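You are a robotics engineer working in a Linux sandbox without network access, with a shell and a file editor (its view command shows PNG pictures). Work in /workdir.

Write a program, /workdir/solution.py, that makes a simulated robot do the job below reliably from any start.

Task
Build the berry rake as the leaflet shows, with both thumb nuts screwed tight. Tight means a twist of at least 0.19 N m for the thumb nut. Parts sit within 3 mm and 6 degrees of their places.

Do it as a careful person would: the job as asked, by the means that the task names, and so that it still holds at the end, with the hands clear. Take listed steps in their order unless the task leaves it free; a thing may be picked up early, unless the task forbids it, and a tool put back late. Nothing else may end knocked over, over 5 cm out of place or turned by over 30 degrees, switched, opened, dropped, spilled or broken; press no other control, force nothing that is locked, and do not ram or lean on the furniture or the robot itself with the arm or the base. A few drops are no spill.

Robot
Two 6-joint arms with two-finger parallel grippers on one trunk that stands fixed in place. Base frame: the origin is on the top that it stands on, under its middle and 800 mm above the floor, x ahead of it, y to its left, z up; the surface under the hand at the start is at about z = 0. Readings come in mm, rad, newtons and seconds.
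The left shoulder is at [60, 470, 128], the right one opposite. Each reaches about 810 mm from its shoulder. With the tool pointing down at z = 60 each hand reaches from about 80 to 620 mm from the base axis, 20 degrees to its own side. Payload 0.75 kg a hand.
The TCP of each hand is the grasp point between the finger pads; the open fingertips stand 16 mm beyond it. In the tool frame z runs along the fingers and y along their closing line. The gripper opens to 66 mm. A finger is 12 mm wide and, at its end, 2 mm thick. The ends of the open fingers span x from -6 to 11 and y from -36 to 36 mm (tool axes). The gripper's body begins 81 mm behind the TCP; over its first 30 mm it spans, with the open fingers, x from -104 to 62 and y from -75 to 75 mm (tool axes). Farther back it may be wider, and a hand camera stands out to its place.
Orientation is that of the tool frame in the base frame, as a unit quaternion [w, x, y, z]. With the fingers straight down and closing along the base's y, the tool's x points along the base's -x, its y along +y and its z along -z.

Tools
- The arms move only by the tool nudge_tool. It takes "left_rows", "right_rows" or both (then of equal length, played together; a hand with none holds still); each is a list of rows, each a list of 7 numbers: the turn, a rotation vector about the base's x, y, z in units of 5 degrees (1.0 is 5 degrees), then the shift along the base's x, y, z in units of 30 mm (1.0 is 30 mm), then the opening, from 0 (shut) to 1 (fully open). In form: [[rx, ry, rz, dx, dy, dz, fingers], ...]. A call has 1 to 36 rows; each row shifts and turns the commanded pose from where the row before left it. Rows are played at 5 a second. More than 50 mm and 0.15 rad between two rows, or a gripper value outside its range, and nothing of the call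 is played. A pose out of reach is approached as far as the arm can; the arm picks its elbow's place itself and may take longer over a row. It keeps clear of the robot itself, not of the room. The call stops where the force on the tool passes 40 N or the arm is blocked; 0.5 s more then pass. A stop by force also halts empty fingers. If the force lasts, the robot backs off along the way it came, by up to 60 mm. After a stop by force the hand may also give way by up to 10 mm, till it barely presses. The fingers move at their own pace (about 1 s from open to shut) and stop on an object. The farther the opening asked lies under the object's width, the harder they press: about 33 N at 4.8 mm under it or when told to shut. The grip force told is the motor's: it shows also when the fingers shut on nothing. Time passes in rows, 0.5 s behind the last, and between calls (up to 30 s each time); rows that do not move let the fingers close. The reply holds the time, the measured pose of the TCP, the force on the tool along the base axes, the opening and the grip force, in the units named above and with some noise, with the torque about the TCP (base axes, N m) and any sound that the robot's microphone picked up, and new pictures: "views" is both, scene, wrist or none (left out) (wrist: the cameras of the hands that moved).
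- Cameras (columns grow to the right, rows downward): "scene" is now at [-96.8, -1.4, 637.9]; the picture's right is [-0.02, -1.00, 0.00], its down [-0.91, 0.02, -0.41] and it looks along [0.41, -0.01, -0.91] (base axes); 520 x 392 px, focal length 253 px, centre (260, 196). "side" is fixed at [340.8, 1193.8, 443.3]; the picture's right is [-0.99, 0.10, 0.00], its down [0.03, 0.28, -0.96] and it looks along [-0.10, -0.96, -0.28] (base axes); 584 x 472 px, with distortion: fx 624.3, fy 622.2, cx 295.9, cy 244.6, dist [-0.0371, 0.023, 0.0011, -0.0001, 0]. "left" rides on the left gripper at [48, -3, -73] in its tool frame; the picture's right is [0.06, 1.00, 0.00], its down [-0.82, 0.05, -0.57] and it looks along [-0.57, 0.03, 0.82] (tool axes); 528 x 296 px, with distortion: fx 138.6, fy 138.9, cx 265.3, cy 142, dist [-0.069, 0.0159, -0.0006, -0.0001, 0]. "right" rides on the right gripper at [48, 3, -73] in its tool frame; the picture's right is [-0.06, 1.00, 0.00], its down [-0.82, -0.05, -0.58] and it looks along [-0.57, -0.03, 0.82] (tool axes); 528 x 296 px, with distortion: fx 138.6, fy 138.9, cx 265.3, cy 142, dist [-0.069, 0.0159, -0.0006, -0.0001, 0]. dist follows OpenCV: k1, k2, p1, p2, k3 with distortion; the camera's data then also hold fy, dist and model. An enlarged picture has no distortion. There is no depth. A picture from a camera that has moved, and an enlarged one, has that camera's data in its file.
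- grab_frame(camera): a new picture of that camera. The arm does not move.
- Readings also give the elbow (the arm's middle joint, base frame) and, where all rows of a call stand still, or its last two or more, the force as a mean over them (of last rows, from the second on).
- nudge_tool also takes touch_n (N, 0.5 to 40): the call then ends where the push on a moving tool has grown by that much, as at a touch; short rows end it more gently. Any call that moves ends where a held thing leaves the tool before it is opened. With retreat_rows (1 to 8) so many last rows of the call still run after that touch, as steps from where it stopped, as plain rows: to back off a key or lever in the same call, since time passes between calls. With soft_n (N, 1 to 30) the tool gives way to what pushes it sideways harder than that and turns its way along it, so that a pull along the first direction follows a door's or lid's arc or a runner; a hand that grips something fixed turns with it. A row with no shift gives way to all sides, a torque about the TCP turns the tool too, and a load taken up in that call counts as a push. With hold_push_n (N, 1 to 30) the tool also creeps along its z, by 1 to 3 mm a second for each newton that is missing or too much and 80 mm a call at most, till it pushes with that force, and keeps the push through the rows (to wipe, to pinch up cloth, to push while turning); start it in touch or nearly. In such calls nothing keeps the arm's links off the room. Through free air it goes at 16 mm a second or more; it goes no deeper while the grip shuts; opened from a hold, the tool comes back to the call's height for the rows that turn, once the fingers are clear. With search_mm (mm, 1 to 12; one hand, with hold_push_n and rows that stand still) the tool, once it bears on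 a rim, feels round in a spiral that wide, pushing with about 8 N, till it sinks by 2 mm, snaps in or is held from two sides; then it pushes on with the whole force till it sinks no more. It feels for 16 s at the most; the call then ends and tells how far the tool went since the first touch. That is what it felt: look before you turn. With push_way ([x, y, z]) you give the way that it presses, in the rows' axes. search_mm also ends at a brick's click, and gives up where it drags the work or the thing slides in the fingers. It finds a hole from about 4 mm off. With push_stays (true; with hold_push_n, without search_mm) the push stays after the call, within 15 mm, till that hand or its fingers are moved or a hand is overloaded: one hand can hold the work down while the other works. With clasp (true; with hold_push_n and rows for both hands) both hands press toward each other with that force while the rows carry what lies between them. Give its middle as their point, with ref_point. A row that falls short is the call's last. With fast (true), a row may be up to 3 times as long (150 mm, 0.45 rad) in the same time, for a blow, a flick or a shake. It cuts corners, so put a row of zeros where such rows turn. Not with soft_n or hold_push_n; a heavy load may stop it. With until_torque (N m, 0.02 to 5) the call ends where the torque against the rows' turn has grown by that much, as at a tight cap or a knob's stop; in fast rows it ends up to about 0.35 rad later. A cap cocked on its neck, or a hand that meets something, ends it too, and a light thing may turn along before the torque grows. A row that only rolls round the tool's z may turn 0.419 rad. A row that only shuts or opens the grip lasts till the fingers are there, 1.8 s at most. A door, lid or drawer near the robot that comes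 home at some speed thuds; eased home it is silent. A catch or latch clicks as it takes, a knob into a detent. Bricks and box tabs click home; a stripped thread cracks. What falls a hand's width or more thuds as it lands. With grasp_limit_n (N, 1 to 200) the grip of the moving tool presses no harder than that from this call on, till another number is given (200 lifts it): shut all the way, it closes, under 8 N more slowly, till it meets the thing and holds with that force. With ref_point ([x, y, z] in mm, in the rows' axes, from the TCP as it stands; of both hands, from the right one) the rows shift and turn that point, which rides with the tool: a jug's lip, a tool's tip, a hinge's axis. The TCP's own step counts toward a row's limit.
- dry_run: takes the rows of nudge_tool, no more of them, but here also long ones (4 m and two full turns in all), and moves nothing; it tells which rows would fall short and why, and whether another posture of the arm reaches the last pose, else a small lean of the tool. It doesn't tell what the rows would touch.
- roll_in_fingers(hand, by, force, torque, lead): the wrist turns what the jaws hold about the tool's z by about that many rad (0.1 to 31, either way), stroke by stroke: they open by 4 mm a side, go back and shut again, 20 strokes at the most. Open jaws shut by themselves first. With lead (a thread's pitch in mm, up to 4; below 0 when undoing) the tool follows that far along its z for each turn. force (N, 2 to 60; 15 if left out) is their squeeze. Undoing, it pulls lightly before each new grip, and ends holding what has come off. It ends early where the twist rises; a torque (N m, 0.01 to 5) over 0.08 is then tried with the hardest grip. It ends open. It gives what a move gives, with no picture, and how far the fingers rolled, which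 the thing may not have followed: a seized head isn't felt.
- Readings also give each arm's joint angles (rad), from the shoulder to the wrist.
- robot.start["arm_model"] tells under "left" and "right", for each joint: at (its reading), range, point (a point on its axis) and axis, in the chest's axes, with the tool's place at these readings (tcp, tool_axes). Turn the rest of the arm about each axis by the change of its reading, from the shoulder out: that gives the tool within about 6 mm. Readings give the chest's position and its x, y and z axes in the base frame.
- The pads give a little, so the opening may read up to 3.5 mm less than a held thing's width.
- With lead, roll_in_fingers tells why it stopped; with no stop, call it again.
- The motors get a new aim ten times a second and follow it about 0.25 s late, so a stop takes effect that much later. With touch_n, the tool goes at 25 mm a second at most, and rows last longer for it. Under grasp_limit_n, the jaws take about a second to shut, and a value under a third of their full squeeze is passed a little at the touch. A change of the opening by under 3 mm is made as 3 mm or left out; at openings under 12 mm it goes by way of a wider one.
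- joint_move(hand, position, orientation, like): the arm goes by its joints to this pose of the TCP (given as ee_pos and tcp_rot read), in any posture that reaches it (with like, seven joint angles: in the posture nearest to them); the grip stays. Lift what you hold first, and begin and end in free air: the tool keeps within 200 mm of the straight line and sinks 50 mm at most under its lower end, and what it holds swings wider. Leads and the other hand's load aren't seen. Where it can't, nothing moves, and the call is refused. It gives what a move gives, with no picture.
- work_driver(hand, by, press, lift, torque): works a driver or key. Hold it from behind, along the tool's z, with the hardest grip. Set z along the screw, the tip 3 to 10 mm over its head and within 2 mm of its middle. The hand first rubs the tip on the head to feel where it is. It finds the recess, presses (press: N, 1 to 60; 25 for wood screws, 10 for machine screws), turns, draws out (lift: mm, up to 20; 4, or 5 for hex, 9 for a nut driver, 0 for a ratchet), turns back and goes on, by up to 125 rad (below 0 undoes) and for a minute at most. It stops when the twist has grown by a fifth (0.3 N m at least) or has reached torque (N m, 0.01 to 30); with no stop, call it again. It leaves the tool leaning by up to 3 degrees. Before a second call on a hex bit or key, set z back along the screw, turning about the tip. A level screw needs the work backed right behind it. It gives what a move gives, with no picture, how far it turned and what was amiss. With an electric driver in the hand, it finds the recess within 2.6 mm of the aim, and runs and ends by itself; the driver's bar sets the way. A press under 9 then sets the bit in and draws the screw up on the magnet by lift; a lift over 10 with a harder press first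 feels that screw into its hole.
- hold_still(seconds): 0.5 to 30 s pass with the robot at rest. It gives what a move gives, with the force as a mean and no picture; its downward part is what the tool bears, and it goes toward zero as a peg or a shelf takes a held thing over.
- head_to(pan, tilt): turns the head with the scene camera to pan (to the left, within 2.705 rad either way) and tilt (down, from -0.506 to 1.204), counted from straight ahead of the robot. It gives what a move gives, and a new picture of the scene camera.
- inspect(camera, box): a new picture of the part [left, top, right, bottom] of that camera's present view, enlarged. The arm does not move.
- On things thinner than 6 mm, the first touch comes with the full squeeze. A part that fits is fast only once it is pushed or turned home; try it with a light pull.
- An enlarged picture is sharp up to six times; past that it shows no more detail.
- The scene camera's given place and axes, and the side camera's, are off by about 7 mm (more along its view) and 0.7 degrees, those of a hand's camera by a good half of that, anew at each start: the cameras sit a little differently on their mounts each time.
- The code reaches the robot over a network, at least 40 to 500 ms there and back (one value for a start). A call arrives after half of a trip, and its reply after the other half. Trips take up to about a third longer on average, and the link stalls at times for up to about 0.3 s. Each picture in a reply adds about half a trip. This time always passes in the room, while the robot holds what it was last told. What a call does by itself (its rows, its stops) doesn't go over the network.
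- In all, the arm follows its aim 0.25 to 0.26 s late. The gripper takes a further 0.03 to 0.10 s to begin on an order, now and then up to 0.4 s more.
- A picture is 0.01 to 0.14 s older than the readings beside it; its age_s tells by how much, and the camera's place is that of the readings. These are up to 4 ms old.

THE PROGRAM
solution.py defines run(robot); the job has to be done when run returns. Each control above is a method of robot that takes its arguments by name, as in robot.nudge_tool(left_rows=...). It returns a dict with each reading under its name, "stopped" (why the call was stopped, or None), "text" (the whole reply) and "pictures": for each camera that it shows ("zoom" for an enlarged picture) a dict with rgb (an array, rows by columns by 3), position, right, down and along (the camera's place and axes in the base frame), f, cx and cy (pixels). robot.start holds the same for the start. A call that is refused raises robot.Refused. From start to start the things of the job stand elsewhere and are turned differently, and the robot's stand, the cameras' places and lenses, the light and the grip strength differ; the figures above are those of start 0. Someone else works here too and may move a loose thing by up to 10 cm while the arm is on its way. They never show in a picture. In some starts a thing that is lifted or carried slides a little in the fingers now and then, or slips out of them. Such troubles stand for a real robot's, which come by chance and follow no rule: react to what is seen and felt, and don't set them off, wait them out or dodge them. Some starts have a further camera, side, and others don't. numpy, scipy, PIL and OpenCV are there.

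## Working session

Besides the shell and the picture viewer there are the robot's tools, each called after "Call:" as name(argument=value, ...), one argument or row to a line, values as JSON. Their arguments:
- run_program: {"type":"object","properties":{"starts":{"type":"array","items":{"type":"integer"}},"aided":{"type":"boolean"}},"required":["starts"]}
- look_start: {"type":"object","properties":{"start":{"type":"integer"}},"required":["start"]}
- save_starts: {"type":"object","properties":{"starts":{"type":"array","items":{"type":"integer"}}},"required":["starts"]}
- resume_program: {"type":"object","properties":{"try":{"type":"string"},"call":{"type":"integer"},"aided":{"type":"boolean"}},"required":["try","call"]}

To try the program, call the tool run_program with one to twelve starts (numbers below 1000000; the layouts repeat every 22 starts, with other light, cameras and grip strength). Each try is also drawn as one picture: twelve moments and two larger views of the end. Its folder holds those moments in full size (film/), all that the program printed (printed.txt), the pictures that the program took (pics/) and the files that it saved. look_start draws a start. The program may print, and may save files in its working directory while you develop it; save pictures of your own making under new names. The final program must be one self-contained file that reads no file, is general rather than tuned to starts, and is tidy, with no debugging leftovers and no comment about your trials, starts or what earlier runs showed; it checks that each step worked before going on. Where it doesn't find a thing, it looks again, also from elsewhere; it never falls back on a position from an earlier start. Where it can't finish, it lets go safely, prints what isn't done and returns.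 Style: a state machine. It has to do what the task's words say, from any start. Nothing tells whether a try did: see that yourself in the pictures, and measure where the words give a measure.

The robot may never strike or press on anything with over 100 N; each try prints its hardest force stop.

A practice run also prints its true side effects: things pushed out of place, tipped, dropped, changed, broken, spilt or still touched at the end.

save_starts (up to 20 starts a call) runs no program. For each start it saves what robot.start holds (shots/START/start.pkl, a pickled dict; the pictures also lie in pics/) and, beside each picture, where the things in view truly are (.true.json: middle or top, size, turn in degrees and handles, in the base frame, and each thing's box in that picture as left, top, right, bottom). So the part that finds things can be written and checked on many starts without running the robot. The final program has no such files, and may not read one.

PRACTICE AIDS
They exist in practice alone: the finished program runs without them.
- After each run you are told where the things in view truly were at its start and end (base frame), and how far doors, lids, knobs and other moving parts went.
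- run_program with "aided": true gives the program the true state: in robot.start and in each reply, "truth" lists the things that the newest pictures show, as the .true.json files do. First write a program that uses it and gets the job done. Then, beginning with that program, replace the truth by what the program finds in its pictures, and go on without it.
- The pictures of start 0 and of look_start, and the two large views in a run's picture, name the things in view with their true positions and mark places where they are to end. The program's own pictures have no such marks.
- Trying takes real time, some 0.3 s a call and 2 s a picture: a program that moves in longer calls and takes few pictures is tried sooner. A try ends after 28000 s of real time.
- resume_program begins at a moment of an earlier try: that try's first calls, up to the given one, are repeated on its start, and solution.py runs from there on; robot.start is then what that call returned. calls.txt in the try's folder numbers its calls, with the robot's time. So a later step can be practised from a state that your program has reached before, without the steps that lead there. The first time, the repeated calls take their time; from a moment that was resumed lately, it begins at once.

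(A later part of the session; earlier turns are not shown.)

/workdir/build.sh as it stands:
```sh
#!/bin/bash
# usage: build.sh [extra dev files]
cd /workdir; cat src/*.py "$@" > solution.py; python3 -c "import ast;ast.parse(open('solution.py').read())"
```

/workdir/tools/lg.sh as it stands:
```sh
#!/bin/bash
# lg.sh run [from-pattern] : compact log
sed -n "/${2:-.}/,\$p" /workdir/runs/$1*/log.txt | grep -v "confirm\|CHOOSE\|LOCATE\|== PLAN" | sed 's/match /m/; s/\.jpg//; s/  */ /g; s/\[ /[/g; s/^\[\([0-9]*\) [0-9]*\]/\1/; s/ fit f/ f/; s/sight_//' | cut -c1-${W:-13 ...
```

```bash
cd /workdir && W=200 tools/lg.sh 032 | grep -v "sink\|relax" | head -60; ls runs/032_start73/film
```

```text
100 == RECOVER 
105 f001_near m0.63 n 947 [-0.02 0.08 -0.02 0.04 0. -0.04]
105 body [330.2 -145.2 13. ] yaw 0.3 tilt 0.0
112 identify f004_identify comb m0.59 n 299 [222.69 136.47 20.06] yaw -79 tilt 3
113 == PICK comb right cost 3.8 lean 15 yaw -169 ->[286.68 -145.48 23. ] tilt 3
118 f006_part m0.67 n 173 [0.49 -0.26 -0.03 0.5 -0.35 -1.35]
118 f007_match m0.72 n 185 [3.36 0.75 -0.12 0.04 0.41 0.32]
118 f008_match m0.67 n 173 [0.05 -0.03 0.01 -0.01 0. 0. ]
118 other way up 0.20
118 == PICK comb left cost 10.3 lean 138 yaw -167 ->None tilt 178
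124 f009_part m0.78 n 183 [3.11 0.74 0.06 -0.69 -0.46 2.5 ]
124 f010_match m0.73 n 180 [0.97 0.43 -0.06 0.08 0.12 -0.02]
124 f011_match m0.78 n 183 [0.29 0.04 0.02 -0.02 0.02 -0.02]
124 other way up -0.15
126 f012_part m0.76 n 181 [0.65 0.07 0.05 -0.23 0.24 0.17]
129 f013_part m0.78 n 191 [-0.05 -0.07 0.01 -0.07 -0.16 -0.03]
136 grip 0.0 -> 21.1 force 33
138 f014_held m0.64 n 182 [-0.54 -0.82 0.74 -0.13 0.03 -0.35]
138 == HAND_OVER 
138 take over ('right', np.float64(5.1), array([216., 6., 159.]), array([0., -14., 7.]), array([0., 0., -1.]), array([1.34, 0.05, 2. , -1.04, 0.43, 1.21]), array([0.79, 0.44, 1.87, 1.62, 1.38, -2.3 ])
142 f015_held m0.59 n 183 [1.47 1.18 0.03 0.05 -0.11 -0.29]
145 f016_part m0.53 n 183 [0.61 0.23 -0.46 1.33 -0.16 -2.21]
148 f017_part m0.45 n 202 [-0.22 -0.16 0.31 -0.24 0.44 0.6 ]
151 grip 0.0 -> 21.3 force 33
152 grip 30.1 -> 30.1 force 0
156 f018_held m0.57 n 201 [0.2 -0.09 0.14 -0.46 0.65 -0.09]
156 == FIT 
161 f019_held m0.55 n 366 [-0.34 0.17 -0.05 -0.08 0.21 -0.08]
162 f020_rake m0.62 n 784 [-0.08 0.18 -0.03 0.28 0.2 -0.1 ]
162 body [330.3 -145.1 13. ] yaw 0.3 tilt 0.1
166 f021_held m0.54 n 367 [-0.08 -0.03 -0.05 -0.01 -0.06 0.26]
167 f022_rake m0.63 n 683 [-0.06 -0.14 -0.05 0.12 0.06 -0.19]
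167 body [330.5 -145.1 12.9] yaw 0.3 tilt 0.1
171 settle True 4 [[-0.3, 0.5, -0.7], [-0.3, 0.5, -0.9]]
177 f023_held m0.53 n 202 [-0.52 0.06 -0.29 0.03 0.05 0.06]
177 heights [18.4 18.8]
182 f024_held m0.57 n 367 [-0.19 -0. 0.14 -0.05 -0.02 -0.18]
183 f025_rake m0.63 n 783 [-0.1 0.14 0.02 -0.15 -0.01 -0.18]
183 body [330.2 -145.1 12.9] yaw 0.3 tilt 0.1
187 f026_held m0.55 n 366 [-0.02 -0.06 -0.06 0.03 0. 0.15]
188 f027_rake m0.63 n 700 [0.02 -0.17 -0.02 -0.08 -0.13 -0.13]
188 body [330.2 -145.2 12.9] yaw 0.3 tilt 0.1
189 settle True 1 [[0.1, 0.3, -0.5], [0.1, 0.3, -0.3]]
199 f028_held m0.59 n 193 [-0.2 0.14 -0.15 0.04 0.02 0.21]
199 heights [0.2 0.7]
200 grip 30.3 -> 30.4 force 0
201 == VERIFY 
203 f029_rake m0.58 n 728 [-0.15 0.21 0.11 0.08 -0.06 -0.02]
203 body [330.2 -145.4 13. ] yaw 0.4 tilt 0.1
203 f030_part m0.62 n 201 [-0.79 0.32 0.07 -0.21 -0.78 1.45]
203 off comb [-0.79 0.32 0.07 -0.21 -0.77 1.46] []
203 PRINT the comb sits 1.7 mm and 0.9 degrees off its place
00_0s.png
01_22s.png
02_39s.png
03_56s.png
04_75s.png
05_95s.png
06_126s.png
07_150s.png
08_195s.png
09_228s.png
10_267s.png
11_309s.png
```

```bash
cd /workdir; cat > dev/x.py <<'E'
DROPS = {k: 1 for k in ('comb', 'near side', 'far side', 'gate', 'top', 'handle')}
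E
./build.sh dev/hooks.py dev/drop.py dev/x.py
```

```text
(no output)
```

Call:
run_program(
  starts=[74,75,76,78,80,81],
)

```text
start 74: the program ran to its end; ended at 969 s after 585 calls; force stops 0; side effects: none; picture: runs/033_start74/film.png
truly, at the start (base frame, mm): steel comb middle [238.0, 2.0, 20.0], turned 109.0 degrees; red side middle [383.0, 85.0, 41.0], turned -90.0 degrees; red side middle [328.0, 85.0, 41.0], turned -90.0 degrees; blue gate middle [223.0, -305.0, 30.0], turned -90.0 degrees; top board middle [363.0, -327.0, 28.0], turned -90.0 degrees; rake handle middle [346.0, -455.0, 42.0], turned 0.0 degrees; thumb nut middle [287.0, 158.0, 21.0], turned 81.0 degrees; thumb nut middle [265.0, 251.0, 8.0], turned 29.0 degrees; berry rake leaflet middle [525.0, -255.0, 133.0], turned -90.0 degrees; rake body middle [330.0, -155.0, 62.0], turned -90.0 degrees; pouch top middle [519.0, 243.0, 127.0]; rake parts board middle [298.0, -155.0, 15.0], turned -90.0 degrees; mycorrhizae pouch middle [459.0, 278.0, 54.0], turned -121.0 degrees; worm castings sack middle [643.0, 129.0, 106.0], turned -125.0 degrees; small spray bottle middle [270.0, -585.0, 112.0], turned 110.0 degrees; sack top middle [704.0, 105.0, 332.0]
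truly, at the end (base frame, mm): steel comb middle [251.0, -155.0, 30.0], turned -90.0 degrees; red side middle [296.0, -221.0, 51.0], turned 0.0 degrees; red side middle [298.0, -90.0, 51.0], turned 0.0 degrees; blue gate middle [202.0, -312.0, 23.0], turned -112.0 degrees; top board middle [363.0, -327.0, 28.0], turned -90.0 degrees; rake handle middle [346.0, -455.0, 42.0], turned 0.0 degrees; thumb nut middle [287.0, 158.0, 21.0], turned 81.0 degrees; thumb nut middle [265.0, 251.0, 8.0], turned 29.0 degrees; small spray bottle trigger middle [280.0, -614.0, 180.0], turned to -0.0 degrees (shut 0.0, open 20.0); small spray bottle middle [270.0, -585.0, 112.0], turned 110.0 degrees; potting scoop middle [224.0, 532.0, 21.0], turned -95.0 degrees; ball of twine middle [335.0, 430.0, 35.0], turned -90.0 degrees; plant label middle [328.0, 535.0, 1.0], turned -90.0 degrees; measuring jug middle [475.0, 540.0, 73.0], turned 0.0 degrees; mycorrhizae pouch middle [459.0, 278.0, 54.0], turned -121.0 degrees; pouch top middle [519.0, 243.0, 127.0]
truly, parts that move: small spray bottle trigger turns from 0 (shut) to 20 (open) degrees: -0 at the start, -0 to -0 on the way, -0 at the end
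[94] pick: the comb has left the fingers
[214] pick: the near side has left the fingers
[325] hand_over: the far side has left the fingers
[441] pick: the gate has left the fingers
[470] fit: the right arm was stopped: stopped in row 5 (right hand): the held thing left the tool; the commanded pose is now the measured one
[485] plan: no grip serves for the gate
[501] plan: no grip serves for the gate
[518] plan: no grip serves for the gate
[535] plan: no grip serves for the gate
[551] plan: no grip serves for the gate
[567] plan: no grip serves for the gate
[582] plan: no grip serves for the gate
[585] not done: gate, top board, handle, right nut, left nut

start 75: the program ran to its end; ended at 1384 s after 1035 calls; force stops 0; side effects: none; picture: runs/033_start75/film.png
truly, at the start (base frame, mm): steel comb middle [263.0, -55.0, 20.0], turned -90.0 degrees; red side middle [383.0, 35.0, 41.0], turned -90.0 degrees; red side middle [328.0, 35.0, 41.0], turned -90.0 degrees; blue gate middle [223.0, -355.0, 30.0], turned -90.0 degrees; top board middle [363.0, -377.0, 28.0], turned -90.0 degrees; rake handle middle [346.0, -505.0, 42.0], turned 0.0 degrees; thumb nut middle [169.0, 51.0, 13.0], turned -109.0 degrees; thumb nut middle [233.0, 167.0, 8.0], turned -20.0 degrees; ball of twine middle [322.0, 367.0, 35.0], turned -90.0 degrees; measuring jug middle [475.0, 490.0, 73.0], turned 0.0 degrees; rake body middle [330.0, -205.0, 62.0], turned -90.0 degrees; berry rake leaflet middle [525.0, -305.0, 133.0], turned -90.0 degrees; plant label middle [328.0, 485.0, 1.0], turned -90.0 degrees; rake parts board middle [298.0, -205.0, 15.0], turned -90.0 degrees; potting scoop middle [213.0, 382.0, 21.0], turned -94.0 degrees; mycorrhizae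 pouch middle [459.0, 228.0, 54.0], turned -121.0 degrees
truly, at the end (base frame, mm): steel comb middle [242.0, -198.0, 30.0], turned -92.0 degrees; red side middle [286.0, -266.0, 51.0], turned -2.0 degrees; red side middle [290.0, -135.0, 51.0], turned -2.0 degrees; blue gate middle [167.0, -329.0, 10.0], turned -98.0 degrees; top board middle [363.0, -377.0, 28.0], turned -90.0 degrees; rake handle middle [346.0, -505.0, 42.0], turned 0.0 degrees; thumb nut middle [169.0, 51.0, 13.0], turned -109.0 degrees; thumb nut middle [233.0, 167.0, 8.0], turned -20.0 degrees; small spray bottle middle [270.0, -635.0, 112.0], turned 110.0 degrees; potting scoop middle [213.0, 382.0, 21.0], turned -94.0 degrees; ball of twine middle [322.0, 367.0, 35.0], turned -90.0 degrees; plant label middle [328.0, 485.0, 1.0], turned -90.0 degrees; measuring jug middle [475.0, 490.0, 73.0], turned 0.0 degrees; rake body middle [320.0, -201.0, 62.0], turned -92.0 degrees; rake parts board middle [298.0, -205.0, 15.0], turned -90.0 degrees; berry rake leaflet middle [525.0, -305.0, 133.0], turned -90.0 degrees
truly, parts that move: small spray bottle trigger turns from 0 (shut) to 20 (open) degrees: -0 at the start, -0 to -0 on the way, -0 at the end
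[103] pick: the comb has left the fingers
[179] pick: the near side has left the fingers
[350] fit: the near side does not go in
[446] fit: the near side does not go in
[596] fit: the near side does not go in
[731] hand_over: the far side has left the fingers
[844] pick: the gate has left the fingers
[860] plan: no grip serves for the gate
[888] plan: no grip serves for the gate
[932] pick: the fingers shut to 0.0 mm on the gate
[949] plan: no grip serves for the gate
[966] plan: no grip serves for the gate
[998] pick: the gate is not where it was
[1015] plan: no grip serves for the gate
[1032] plan: no grip serves for the gate
[1035] not done: gate, top board, handle, right nut, left nut

start 76: the program ran to its end; ended at 607 s after 448 calls; force stops 0; side effects: none; picture: runs/033_start76/film.png
truly, at the start (base frame, mm): steel comb middle [230.0, -9.0, 20.0], turned 96.0 degrees; red side middle [383.0, -15.0, 41.0], turned -90.0 degrees; red side middle [328.0, -15.0, 41.0], turned -90.0 degrees; blue gate middle [223.0, -405.0, 30.0], turned -90.0 degrees; top board middle [363.0, -427.0, 28.0], turned -90.0 degrees; rake handle middle [346.0, -555.0, 42.0], turned 0.0 degrees; thumb nut middle [254.0, 142.0, 8.0], turned -137.0 degrees; thumb nut middle [290.0, 79.0, 21.0], turned -175.0 degrees; measuring jug middle [475.0, 440.0, 73.0], turned 0.0 degrees; berry rake leaflet middle [525.0, -355.0, 133.0], turned -90.0 degrees; plant label middle [328.0, 435.0, 1.0], turned -90.0 degrees; ball of twine middle [326.0, 342.0, 35.0], turned -94.0 degrees; rake body middle [330.0, -255.0, 62.0], turned -90.0 degrees; rake parts board middle [298.0, -255.0, 15.0], turned -90.0 degrees; dry leaf middle [426.0, 639.0, 2.0], turned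 -48.0 degrees; measuring spoon middle [510.0, 306.0, 4.0], turned -25.0 degrees
truly, at the end (base frame, mm): steel comb middle [248.0, -255.0, 30.0], turned -91.0 degrees; red side middle [295.0, -190.0, 51.0], turned 0.0 degrees; red side middle [294.0, -321.0, 51.0], turned 0.0 degrees; blue gate middle [262.0, -427.0, 16.0], turned -85.0 degrees; top board middle [363.0, -427.0, 28.0], turned -90.0 degrees; rake handle middle [346.0, -555.0, 42.0], turned 0.0 degrees; thumb nut middle [254.0, 142.0, 8.0], turned -137.0 degrees; thumb nut middle [290.0, 79.0, 21.0], turned -175.0 degrees; small spray bottle middle [270.0, -685.0, 112.0], turned 110.0 degrees; ball of twine middle [326.0, 342.0, 35.0], turned -94.0 degrees; potting scoop middle [217.0, 327.0, 21.0], turned -83.0 degrees; plant label middle [328.0, 435.0, 1.0], turned -90.0 degrees; measuring jug middle [475.0, 440.0, 73.0], turned 0.0 degrees; rake body middle [327.0, -255.0, 62.0], turned -90.0 degrees; rake parts board middle [298.0, -255.0, 15.0], turned -90.0 degrees; grow bag rim middle [129.0, 836.0, 193.0]
truly, parts that move: small spray bottle trigger turns from 0 (shut) to 20 (open) degrees: -0 at the start, -0 to -0 on the way, -0 at the end
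[95] pick: the right arm was stopped: stopped in row 5 (right hand): the held thing left the tool; the commanded pose is now the measured one
[169] pick: the near side has left the fingers
[253] pick: the far side has left the fingers
[350] pick: the gate has left the fingers
[365] plan: no grip serves for the gate
[376] plan: no grip serves for the gate
[386] plan: no grip serves for the gate
[399] plan: no grip serves for the gate
[410] plan: no grip serves for the gate
[421] plan: no grip serves for the gate
[432] plan: no grip serves for the gate
[445] plan: no grip serves for the gate
[448] not done: gate, top board, handle, right nut, left nut

start 78: the program ran to its end; ended at 674 s after 546 calls; force stops 0; side effects: none; picture: runs/033_start78/film.png
truly, at the start (base frame, mm): steel comb middle [139.0, -89.0, 14.0], turned -7.0 degrees; red side middle [383.0, -15.0, 41.0], turned -90.0 degrees; red side middle [328.0, -15.0, 41.0], turned -90.0 degrees; blue gate middle [223.0, -405.0, 30.0], turned -90.0 degrees; top board middle [363.0, -427.0, 28.0], turned -90.0 degrees; rake handle middle [346.0, -555.0, 42.0], turned 0.0 degrees; thumb nut middle [316.0, 110.0, 8.0], turned 120.0 degrees; thumb nut middle [282.0, 5.0, 21.0], turned 144.0 degrees; measuring jug middle [475.0, 440.0, 73.0], turned 0.0 degrees; plant label middle [328.0, 435.0, 1.0], turned -90.0 degrees; ball of twine middle [320.0, 302.0, 35.0], turned -90.0 degrees; dry leaf middle [426.0, 639.0, 2.0], turned -48.0 degrees; measuring spoon middle [510.0, 306.0, 4.0], turned -25.0 degrees; potting scoop middle [203.0, 309.0, 21.0], turned -78.0 degrees; rake body middle [331.0, -255.0, 62.0], turned -90.0 degrees; mycorrhizae pouch middle [459.0, 178.0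, 54.0], turned -121.0 degrees
truly, at the end (base frame, mm): steel comb middle [250.0, -255.0, 30.0], turned -90.0 degrees; red side middle [295.0, -189.0, 51.0], turned 0.0 degrees; red side middle [296.0, -320.0, 51.0], turned 0.0 degrees; blue gate middle [306.0, -256.0, 60.0], turned -90.0 degrees; top board middle [328.0, -254.0, 84.0], turned -90.0 degrees; rake handle middle [342.0, -255.0, 118.0], turned -90.0 degrees; thumb nut middle [316.0, 110.0, 8.0], turned 120.0 degrees; thumb nut middle [282.0, 5.0, 21.0], turned 144.0 degrees; small spray bottle middle [270.0, -685.0, 112.0], turned 110.0 degrees; potting scoop middle [203.0, 309.0, 21.0], turned -78.0 degrees; ball of twine middle [320.0, 302.0, 35.0], turned -90.0 degrees; plant label middle [328.0, 435.0, 1.0], turned -90.0 degrees; measuring jug middle [475.0, 440.0, 73.0], turned 0.0 degrees; rake body middle [328.0, -255.0, 62.0], turned -90.0 degrees; rake parts board middle [298.0, -255.0, 15.0], turned -90.0 degrees; grow bag rim middle [129.0, 836.0, 193.0]
truly, parts that move: small spray bottle trigger turns from 0 (shut) to 20 (open) degrees: -0 at the start, -0 to -0 on the way, -0 at the end
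[93] pick: the comb has left the fingers
[169] pick: the near side has left the fingers
[254] pick: the far side has left the fingers
[354] pick: the gate has left the fingers
[419] pick: the top has left the fingers
[492] pick: the handle has left the fingers
reached step 6

start 80: the program ran to its end; ended at 1220 s after 922 calls; force stops 0; side effects: none; picture: runs/033_start80/film.png
truly, at the start (base frame, mm): steel comb middle [263.0, 95.0, 20.0], turned -90.0 degrees; red side middle [383.0, 185.0, 41.0], turned -90.0 degrees; red side middle [328.0, 185.0, 41.0], turned -90.0 degrees; blue gate middle [223.0, -205.0, 30.0], turned -90.0 degrees; top board middle [363.0, -227.0, 28.0], turned -90.0 degrees; rake handle middle [346.0, -355.0, 42.0], turned 0.0 degrees; thumb nut middle [289.0, 331.0, 8.0], turned 83.0 degrees; thumb nut middle [283.0, 208.0, 21.0], turned -34.0 degrees; rake body middle [330.0, -55.0, 62.0], turned -90.0 degrees; rake parts board middle [298.0, -55.0, 15.0], turned -90.0 degrees; berry rake leaflet middle [525.0, -155.0, 133.0], turned -90.0 degrees; pouch top middle [519.0, 343.0, 127.0]; mycorrhizae pouch middle [459.0, 378.0, 54.0], turned -121.0 degrees; worm castings sack middle [643.0, 229.0, 106.0], turned -125.0 degrees; sack top middle [704.0, 205.0, 332.0]; ball of twine middle [315.0, 535.0, 35.0], turned -82.0 degrees
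truly, at the end (base frame, mm): steel comb middle [238.0, -58.0, 30.0], turned -88.0 degrees; red side middle [283.0, 8.0, 51.0], turned 2.0 degrees; red side middle [288.0, -122.0, 51.0], turned 2.0 degrees; blue gate middle [297.0, -56.0, 60.0], turned -88.0 degrees; top board middle [317.0, -56.0, 84.0], turned -88.0 degrees; rake handle middle [366.0, -387.0, 37.0], turned 0.0 degrees; thumb nut middle [289.0, 331.0, 8.0], turned 83.0 degrees; thumb nut middle [283.0, 208.0, 21.0], turned -34.0 degrees; small spray bottle trigger middle [280.0, -514.0, 180.0], turned to -0.0 degrees (shut 0.0, open 20.0); small spray bottle middle [270.0, -485.0, 112.0], turned 110.0 degrees; ball of twine middle [315.0, 535.0, 35.0], turned -82.0 degrees; potting scoop middle [210.0, 648.0, 21.0], turned -95.0 degrees; mycorrhizae pouch middle [459.0, 378.0, 54.0], turned -121.0 degrees; plant label middle [328.0, 635.0, 1.0], turned -90.0 degrees; pouch top middle [519.0, 343.0, 127.0]; measuring jug middle [475.0, 640.0, 73.0], turned 0.0 degrees
truly, parts that move: small spray bottle trigger turns from 0 (shut) to 20 (open) degrees: -0 at the start, -0 to -0 on the way, -0 at the end
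[113] pick: the comb has left the fingers
[215] pick: the near side has left the fingers
[286] fit: the near side does not go in
[542] pick: the far side has left the fingers
[683] pick: the gate has left the fingers
[748] pick: the top has left the fingers
[810] pick: the handle has left the fingers
[827] plan: no grip serves for the handle
[840] plan: no grip serves for the handle
[853] plan: no grip serves for the handle
[866] plan: no grip serves for the handle
[879] plan: no grip serves for the handle
[892] plan: no grip serves for the handle
[905] plan: no grip serves for the handle
[918] plan: no grip serves for the handle
[922] not done: handle, right nut, left nut

start 81: the program ran to its end; ended at 1256 s after 742 calls; force stops 0; side effects: none; picture: runs/033_start81/film.png
truly, at the start (base frame, mm): steel comb middle [180.0, 136.0, 20.0], turned -97.0 degrees; red side middle [383.0, 185.0, 41.0], turned -90.0 degrees; red side middle [328.0, 185.0, 41.0], turned -90.0 degrees; blue gate middle [223.0, -205.0, 30.0], turned -90.0 degrees; top board middle [363.0, -227.0, 28.0], turned -90.0 degrees; rake handle middle [346.0, -355.0, 42.0], turned 0.0 degrees; thumb nut middle [263.0, 188.0, 21.0], turned 102.0 degrees; thumb nut middle [296.0, 335.0, 8.0], turned 147.0 degrees; rake body middle [330.0, -55.0, 62.0], turned -90.0 degrees; rake parts board middle [298.0, -55.0, 15.0], turned -90.0 degrees; berry rake leaflet middle [525.0, -155.0, 133.0], turned -90.0 degrees; pouch top middle [519.0, 343.0, 127.0]; mycorrhizae pouch middle [459.0, 378.0, 54.0], turned -121.0 degrees; worm castings sack middle [643.0, 229.0, 106.0], turned -125.0 degrees; small spray bottle middle [270.0, -485.0, 112.0], turned 110.0 degrees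; sack top middle [704.0, 205.0, 332.0]
truly, at the end (base frame, mm): steel comb middle [251.0, -58.0, 30.0], turned -89.0 degrees; red side middle [298.0, -123.0, 51.0], turned 1.0 degrees; red side middle [296.0, 9.0, 51.0], turned 1.0 degrees; blue gate middle [308.0, -57.0, 60.0], turned -89.0 degrees; top board middle [328.0, -57.0, 84.0], turned -89.0 degrees; rake handle middle [343.0, -56.0, 120.0], turned -89.0 degrees; thumb nut middle [272.0, 247.0, 21.0], turned 102.0 degrees; thumb nut middle [296.0, 335.0, 8.0], turned 147.0 degrees; small spray bottle trigger middle [280.0, -514.0, 180.0], turned to -0.0 degrees (shut 0.0, open 20.0); small spray bottle middle [270.0, -485.0, 112.0], turned 110.0 degrees; ball of twine middle [314.0, 517.0, 35.0], turned -81.0 degrees; potting scoop middle [209.0, 620.0, 21.0], turned -88.0 degrees; mycorrhizae pouch middle [459.0, 378.0, 54.0], turned -121.0 degrees; plant label middle [324.0, 628.0, 1.0], turned -93.0 degrees; pouch top middle [519.0, 343.0, 127.0]; measuring jug middle [475.0, 640.0, 73.0], turned 0.0 degrees
truly, parts that move: small spray bottle trigger turns from 0 (shut) to 20 (open) degrees: -0 at the start, -0 to -0 on the way, -0 at the end
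[93] pick: the comb has left the fingers
[271] pick: the near side has left the fingers
[433] hand_over: the far side has left the fingers
[533] pick: the gate has left the fingers
[544] pick: the gate is not where it was
[553] pick: the gate is not where it was
[628] pick: the top has left the fingers
[696] pick: the handle has left the fingers
reached step 6
```

```bash
cd /workdir
for s in 74 75 76 78 80 81; do echo "## $s"; grep "== PICK\|PRINT\|== REGRIP\|== HAND\|identify" runs/033_start$s/log.txt | sed -n '/DROP/,$p' | grep -v "no grip\|has left\|thumb\| nut " | sed 's/^\[\([0-9]*\) [0-9]*\] */\1 /; s/== PICK \(.*\) \(right\|left\) cost \([0-9.]*\) lean \([0-9]*\).* tilt \([0-9]*\)/\1:\2\/\3\/t\5/; s/^[0-9]* PRINT the .* sits \(.*\) mm and \(.*\) degrees.*/(\1,\2)/; s/PRINT /!/; s/:right/:R/; s/:left/:L/; s/DROP \([a-z ]*\) h \([0-9]*\).*/DROP \1 \2/; s/identify f\([0-9]*\)_identify.jpg \([a-z ]*\) match \([0-9.]*\).* tilt \([0-9]*\)/id\1=\3t\4/; s/slid .*/slid/' | tr '\n' ' ' | cut -c1-1300; echo; done
```

```text
## 74
91 !DROP comb 56 103 comb:R/0.2/t0 (1.4,0.8) 192 near side:R/3.9/t0 211 !DROP near side 52 225 id065=0.77t1 225 near side:R/15.1/t1 (0.2,0.3) 291 id080=0.74t90 291 far side:L/5.8/t90 305 == HAND_OVER  321 !slid 322 !DROP far side 125 336 id092=0.53t91 336 far side:L/6.6/t91 351 == HAND_OVER  374 !slid 379 !slid (1.0,0.5) 415 id110=0.39t3 420 id111=0.46t74 425 id112=0.59t10 425 gate:R/0.7/t10 438 !DROP gate 75 450 id117=0.57t60 457 id118=0.49t57 457 gate:R/14.6/t57 470 !fit: the right arm was stopped: stopped in row 5 (right hand): the held thing left the tool; the commanded pose is now the measured one 479 id123=0.62t105 485 id124=0.59t82 495 id127=0.61t105 501 id128=0.59t82 511 id131=0.60t105 518 id132=0.59t82 528 id135=0.60t105 535 id136=0.59t82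 545 id139=0.61t105 551 id140=0.59t82 560 id143=0.61t105 567 id144=0.58t82 582 id147=0.59t82 585 !not done: gate, top board, handle, right nut, left nut 

## 75
100 !DROP comb 60 112 comb:R/2.0/t0 (0.7,0.4) 163 near side:R/2.1/t0 176 !DROP near side 40 189 near side:R/5.9/t1 212 !slid 350 !fit: the near side does not go in 356 !slid 356 == REGRIP  377 !slid 415 !slid 446 !fit: the near side does not go in 452 == REGRIP  471 !slid 592 !slid 596 !fit: the near side does not go in 602 == REGRIP  623 !slid (0.5,0.6) 690 id144=0.75t89 695 id145=0.69t88 695 far side:L/11.7/t88 708 == HAND_OVER  728 !DROP far side 113 742 id156=0.62t93 742 far side:L/6.7/t93 754 == HAND_OVER  (1.3,0.4) 828 gate:R/0.0/t0 841 !DROP gate 71 853 id178=0.63t72 860 id179=0.42t89 872 id182=0.40t86 885 id183=0.55t90 885 gate:R/20.2/t90 898 id187=0.63t72 904 id188=0.41t85 922 id189=0.53t59 922 gate:R/15.0/t59 932 !pick: the fingers shut to 0.0 mm on the gate 942 id194=0.62t72 949 id195=0.55t81 959 id198=0.62t72 966 id199=0.42t85 976 id202=0.62t72 995 id203=0.55t85 995 gate:R/17.5/t85 998 !pick: the gate is not where it was 1008 id207=0.62t72 1015 id208=0.43t83 1025 id211=0.62t72 1032 id212=0.46t77 1035 !not done: gate, top board, handle, right nut, left nut 

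## 76
166 !DROP near side 48 179 near side:R/0.8/t1 (0.9,0.3) 229 far side:R/1.2/t0 250 !DROP far side 52 264 id079=0.75t90 264 far side:L/11.0/t90 283 == HAND_OVER  (1.5,0.2) 335 gate:R/0.0/t0 347 !DROP gate 64 359 id099=0.55t90 365 id100=0.60t87 376 id103=0.61t87 386 id106=0.60t87 396 id109=0.61t86 396 gate:R/21.0/t86 410 id113=0.59t87 421 id116=0.58t87 432 id119=0.60t87 442 id122=0.59t87 442 gate:R/21.4/t87 448 !not done: gate, top board, handle, right nut, left nut 

## 78
90 !DROP comb 51 102 comb:R/1.3/t8 (1.1,0.7) 151 near side:R/0.2/t0 166 !DROP near side 36 179 near side:R/0.7/t1 (0.9,0.4) 238 far side:R/1.7/t0 251 !DROP far side 51 265 id073=0.78t90 265 far side:L/8.8/t90 282 == HAND_OVER  (0.9,0.1) 339 gate:R/0.0/t0 351 !DROP gate 59 362 gate:R/0.0/t0 (1.2,0.2) 403 top:R/3.8/t0 416 !DROP top 67 426 top:R/6.9/t0 (0.6,0.4) 475 handle:R/0.0/t0 489 !DROP handle 63 499 handle:R/1.5/t51 (0.6,0.2) 

## 80
110 !DROP comb 50 124 id039=0.58t2 125 id040=0.22t96 126 id041=0.20t98 127 id042=0.23t91 128 id043=0.24t98 129 id044=0.22t98 129 comb:R/6.0/t2 (1.9,0.7) 198 near side:L/0.0/t0 212 !DROP near side 30 225 near side:L/0.0/t1 243 !slid 249 !slid 286 !fit: the near side does not go in 292 !slid 292 == REGRIP  308 !slid (0.4,0.1) 471 near side:R/0.1/t0 (0.5,0.2) 527 far side:L/0.0/t0 539 !DROP far side 35 592 id141=0.75t89 592 far side:L/7.2/t89 605 == HAND_OVER  (0.5,0.3) 665 gate:R/0.0/t0 680 !DROP gate 30 692 id161=0.51t1 692 gate:R/0.0/t0 (1.0,0.4) 731 top:R/3.8/t0 745 !DROP top 58 755 top:R/6.8/t0 770 !slid (0.8,0.5) 795 handle:R/0.0/t0 807 !DROP handle 42 820 id191=0.52t66 827 id192=0.68t66 840 id195=0.69t66 853 id198=0.69t66 866 id201=0.68t66 879 id204=0.69t66 892 id207=0.68t66 905 id210=0.69t66 918 id213=0.68t66 922 !not done: handle, right nut, left nut 

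## 81
90 !DROP comb 65 102 comb:L/1.7/t0 (1.2,0.6) 253 near side:L/0.0/t0 268 !DROP near side 65 284 near side:L/4.2/t2 (0.8,0.1) 344 id083=0.77t90 344 near side:R/0.4/t0 (0.5,0.4) 399 far side:L/6.8/t90 410 == HAND_OVER  430 !DROP far side 123 443 id107=0.26t86 444 id108=0.33t84 445 id109=0.62t84 445 far side:R/8.3/t84 459 == HAND_OVER  (0.2,0.2) 515 gate:R/0.0/t0 528 !slid 530 !DROP gate 34 541 gate:R/0.8/t15 544 !pick: the gate is not where it was 550 gate:R/1.0/t15 553 !pick: the gate is not where it was 565 id136=0.59t79 565 gate:R/18.6/t79 (0.7,1.9) 611 top:R/3.8/t0 625 !DROP top 45 636 top:R/5.4/t0 (1.0,0.1) 681 handle:R/0.0/t0 693 !DROP handle 42 704 handle:R/0.4/t6 720 !slid (2.5,2.1) 
```

```bash
cd /workdir && python3 - <<'E'
from PIL import Image, ImageDraw
import glob
L=[(74,117),(74,118),(74,123),(74,124),(75,178),(75,183),(76,99),(76,109),(80,191),(80,192),(81,136),(74,112)]
W=Image.new('RGB',(4*380,3*290))
for k,(s,n) in enumerate(L):
    im=Image.open(glob.glob(f'runs/033_start{s}/f{n:03d}_*')[0]); im.thumbnail((380,290)); ImageDraw.Draw(im).text((3,3),f'{s}/{n}',fill=(255,0,255)); W.paste(im,(380*(k%4),290*(k//4)))
W.save('/tmp/o.png')
E
```

```text
(no output)
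```

View /tmp/o.png

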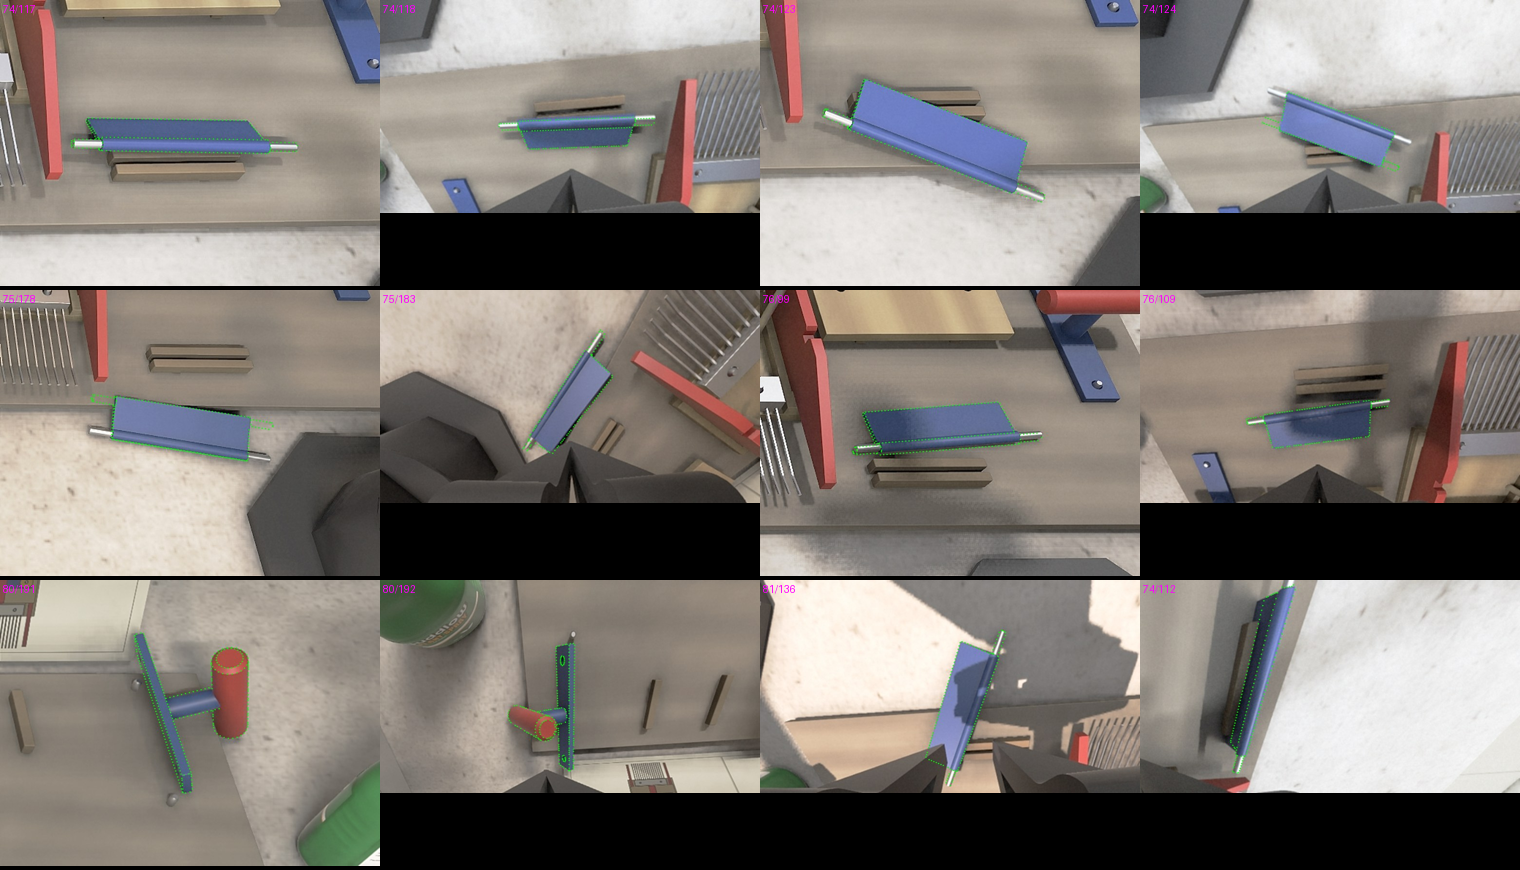

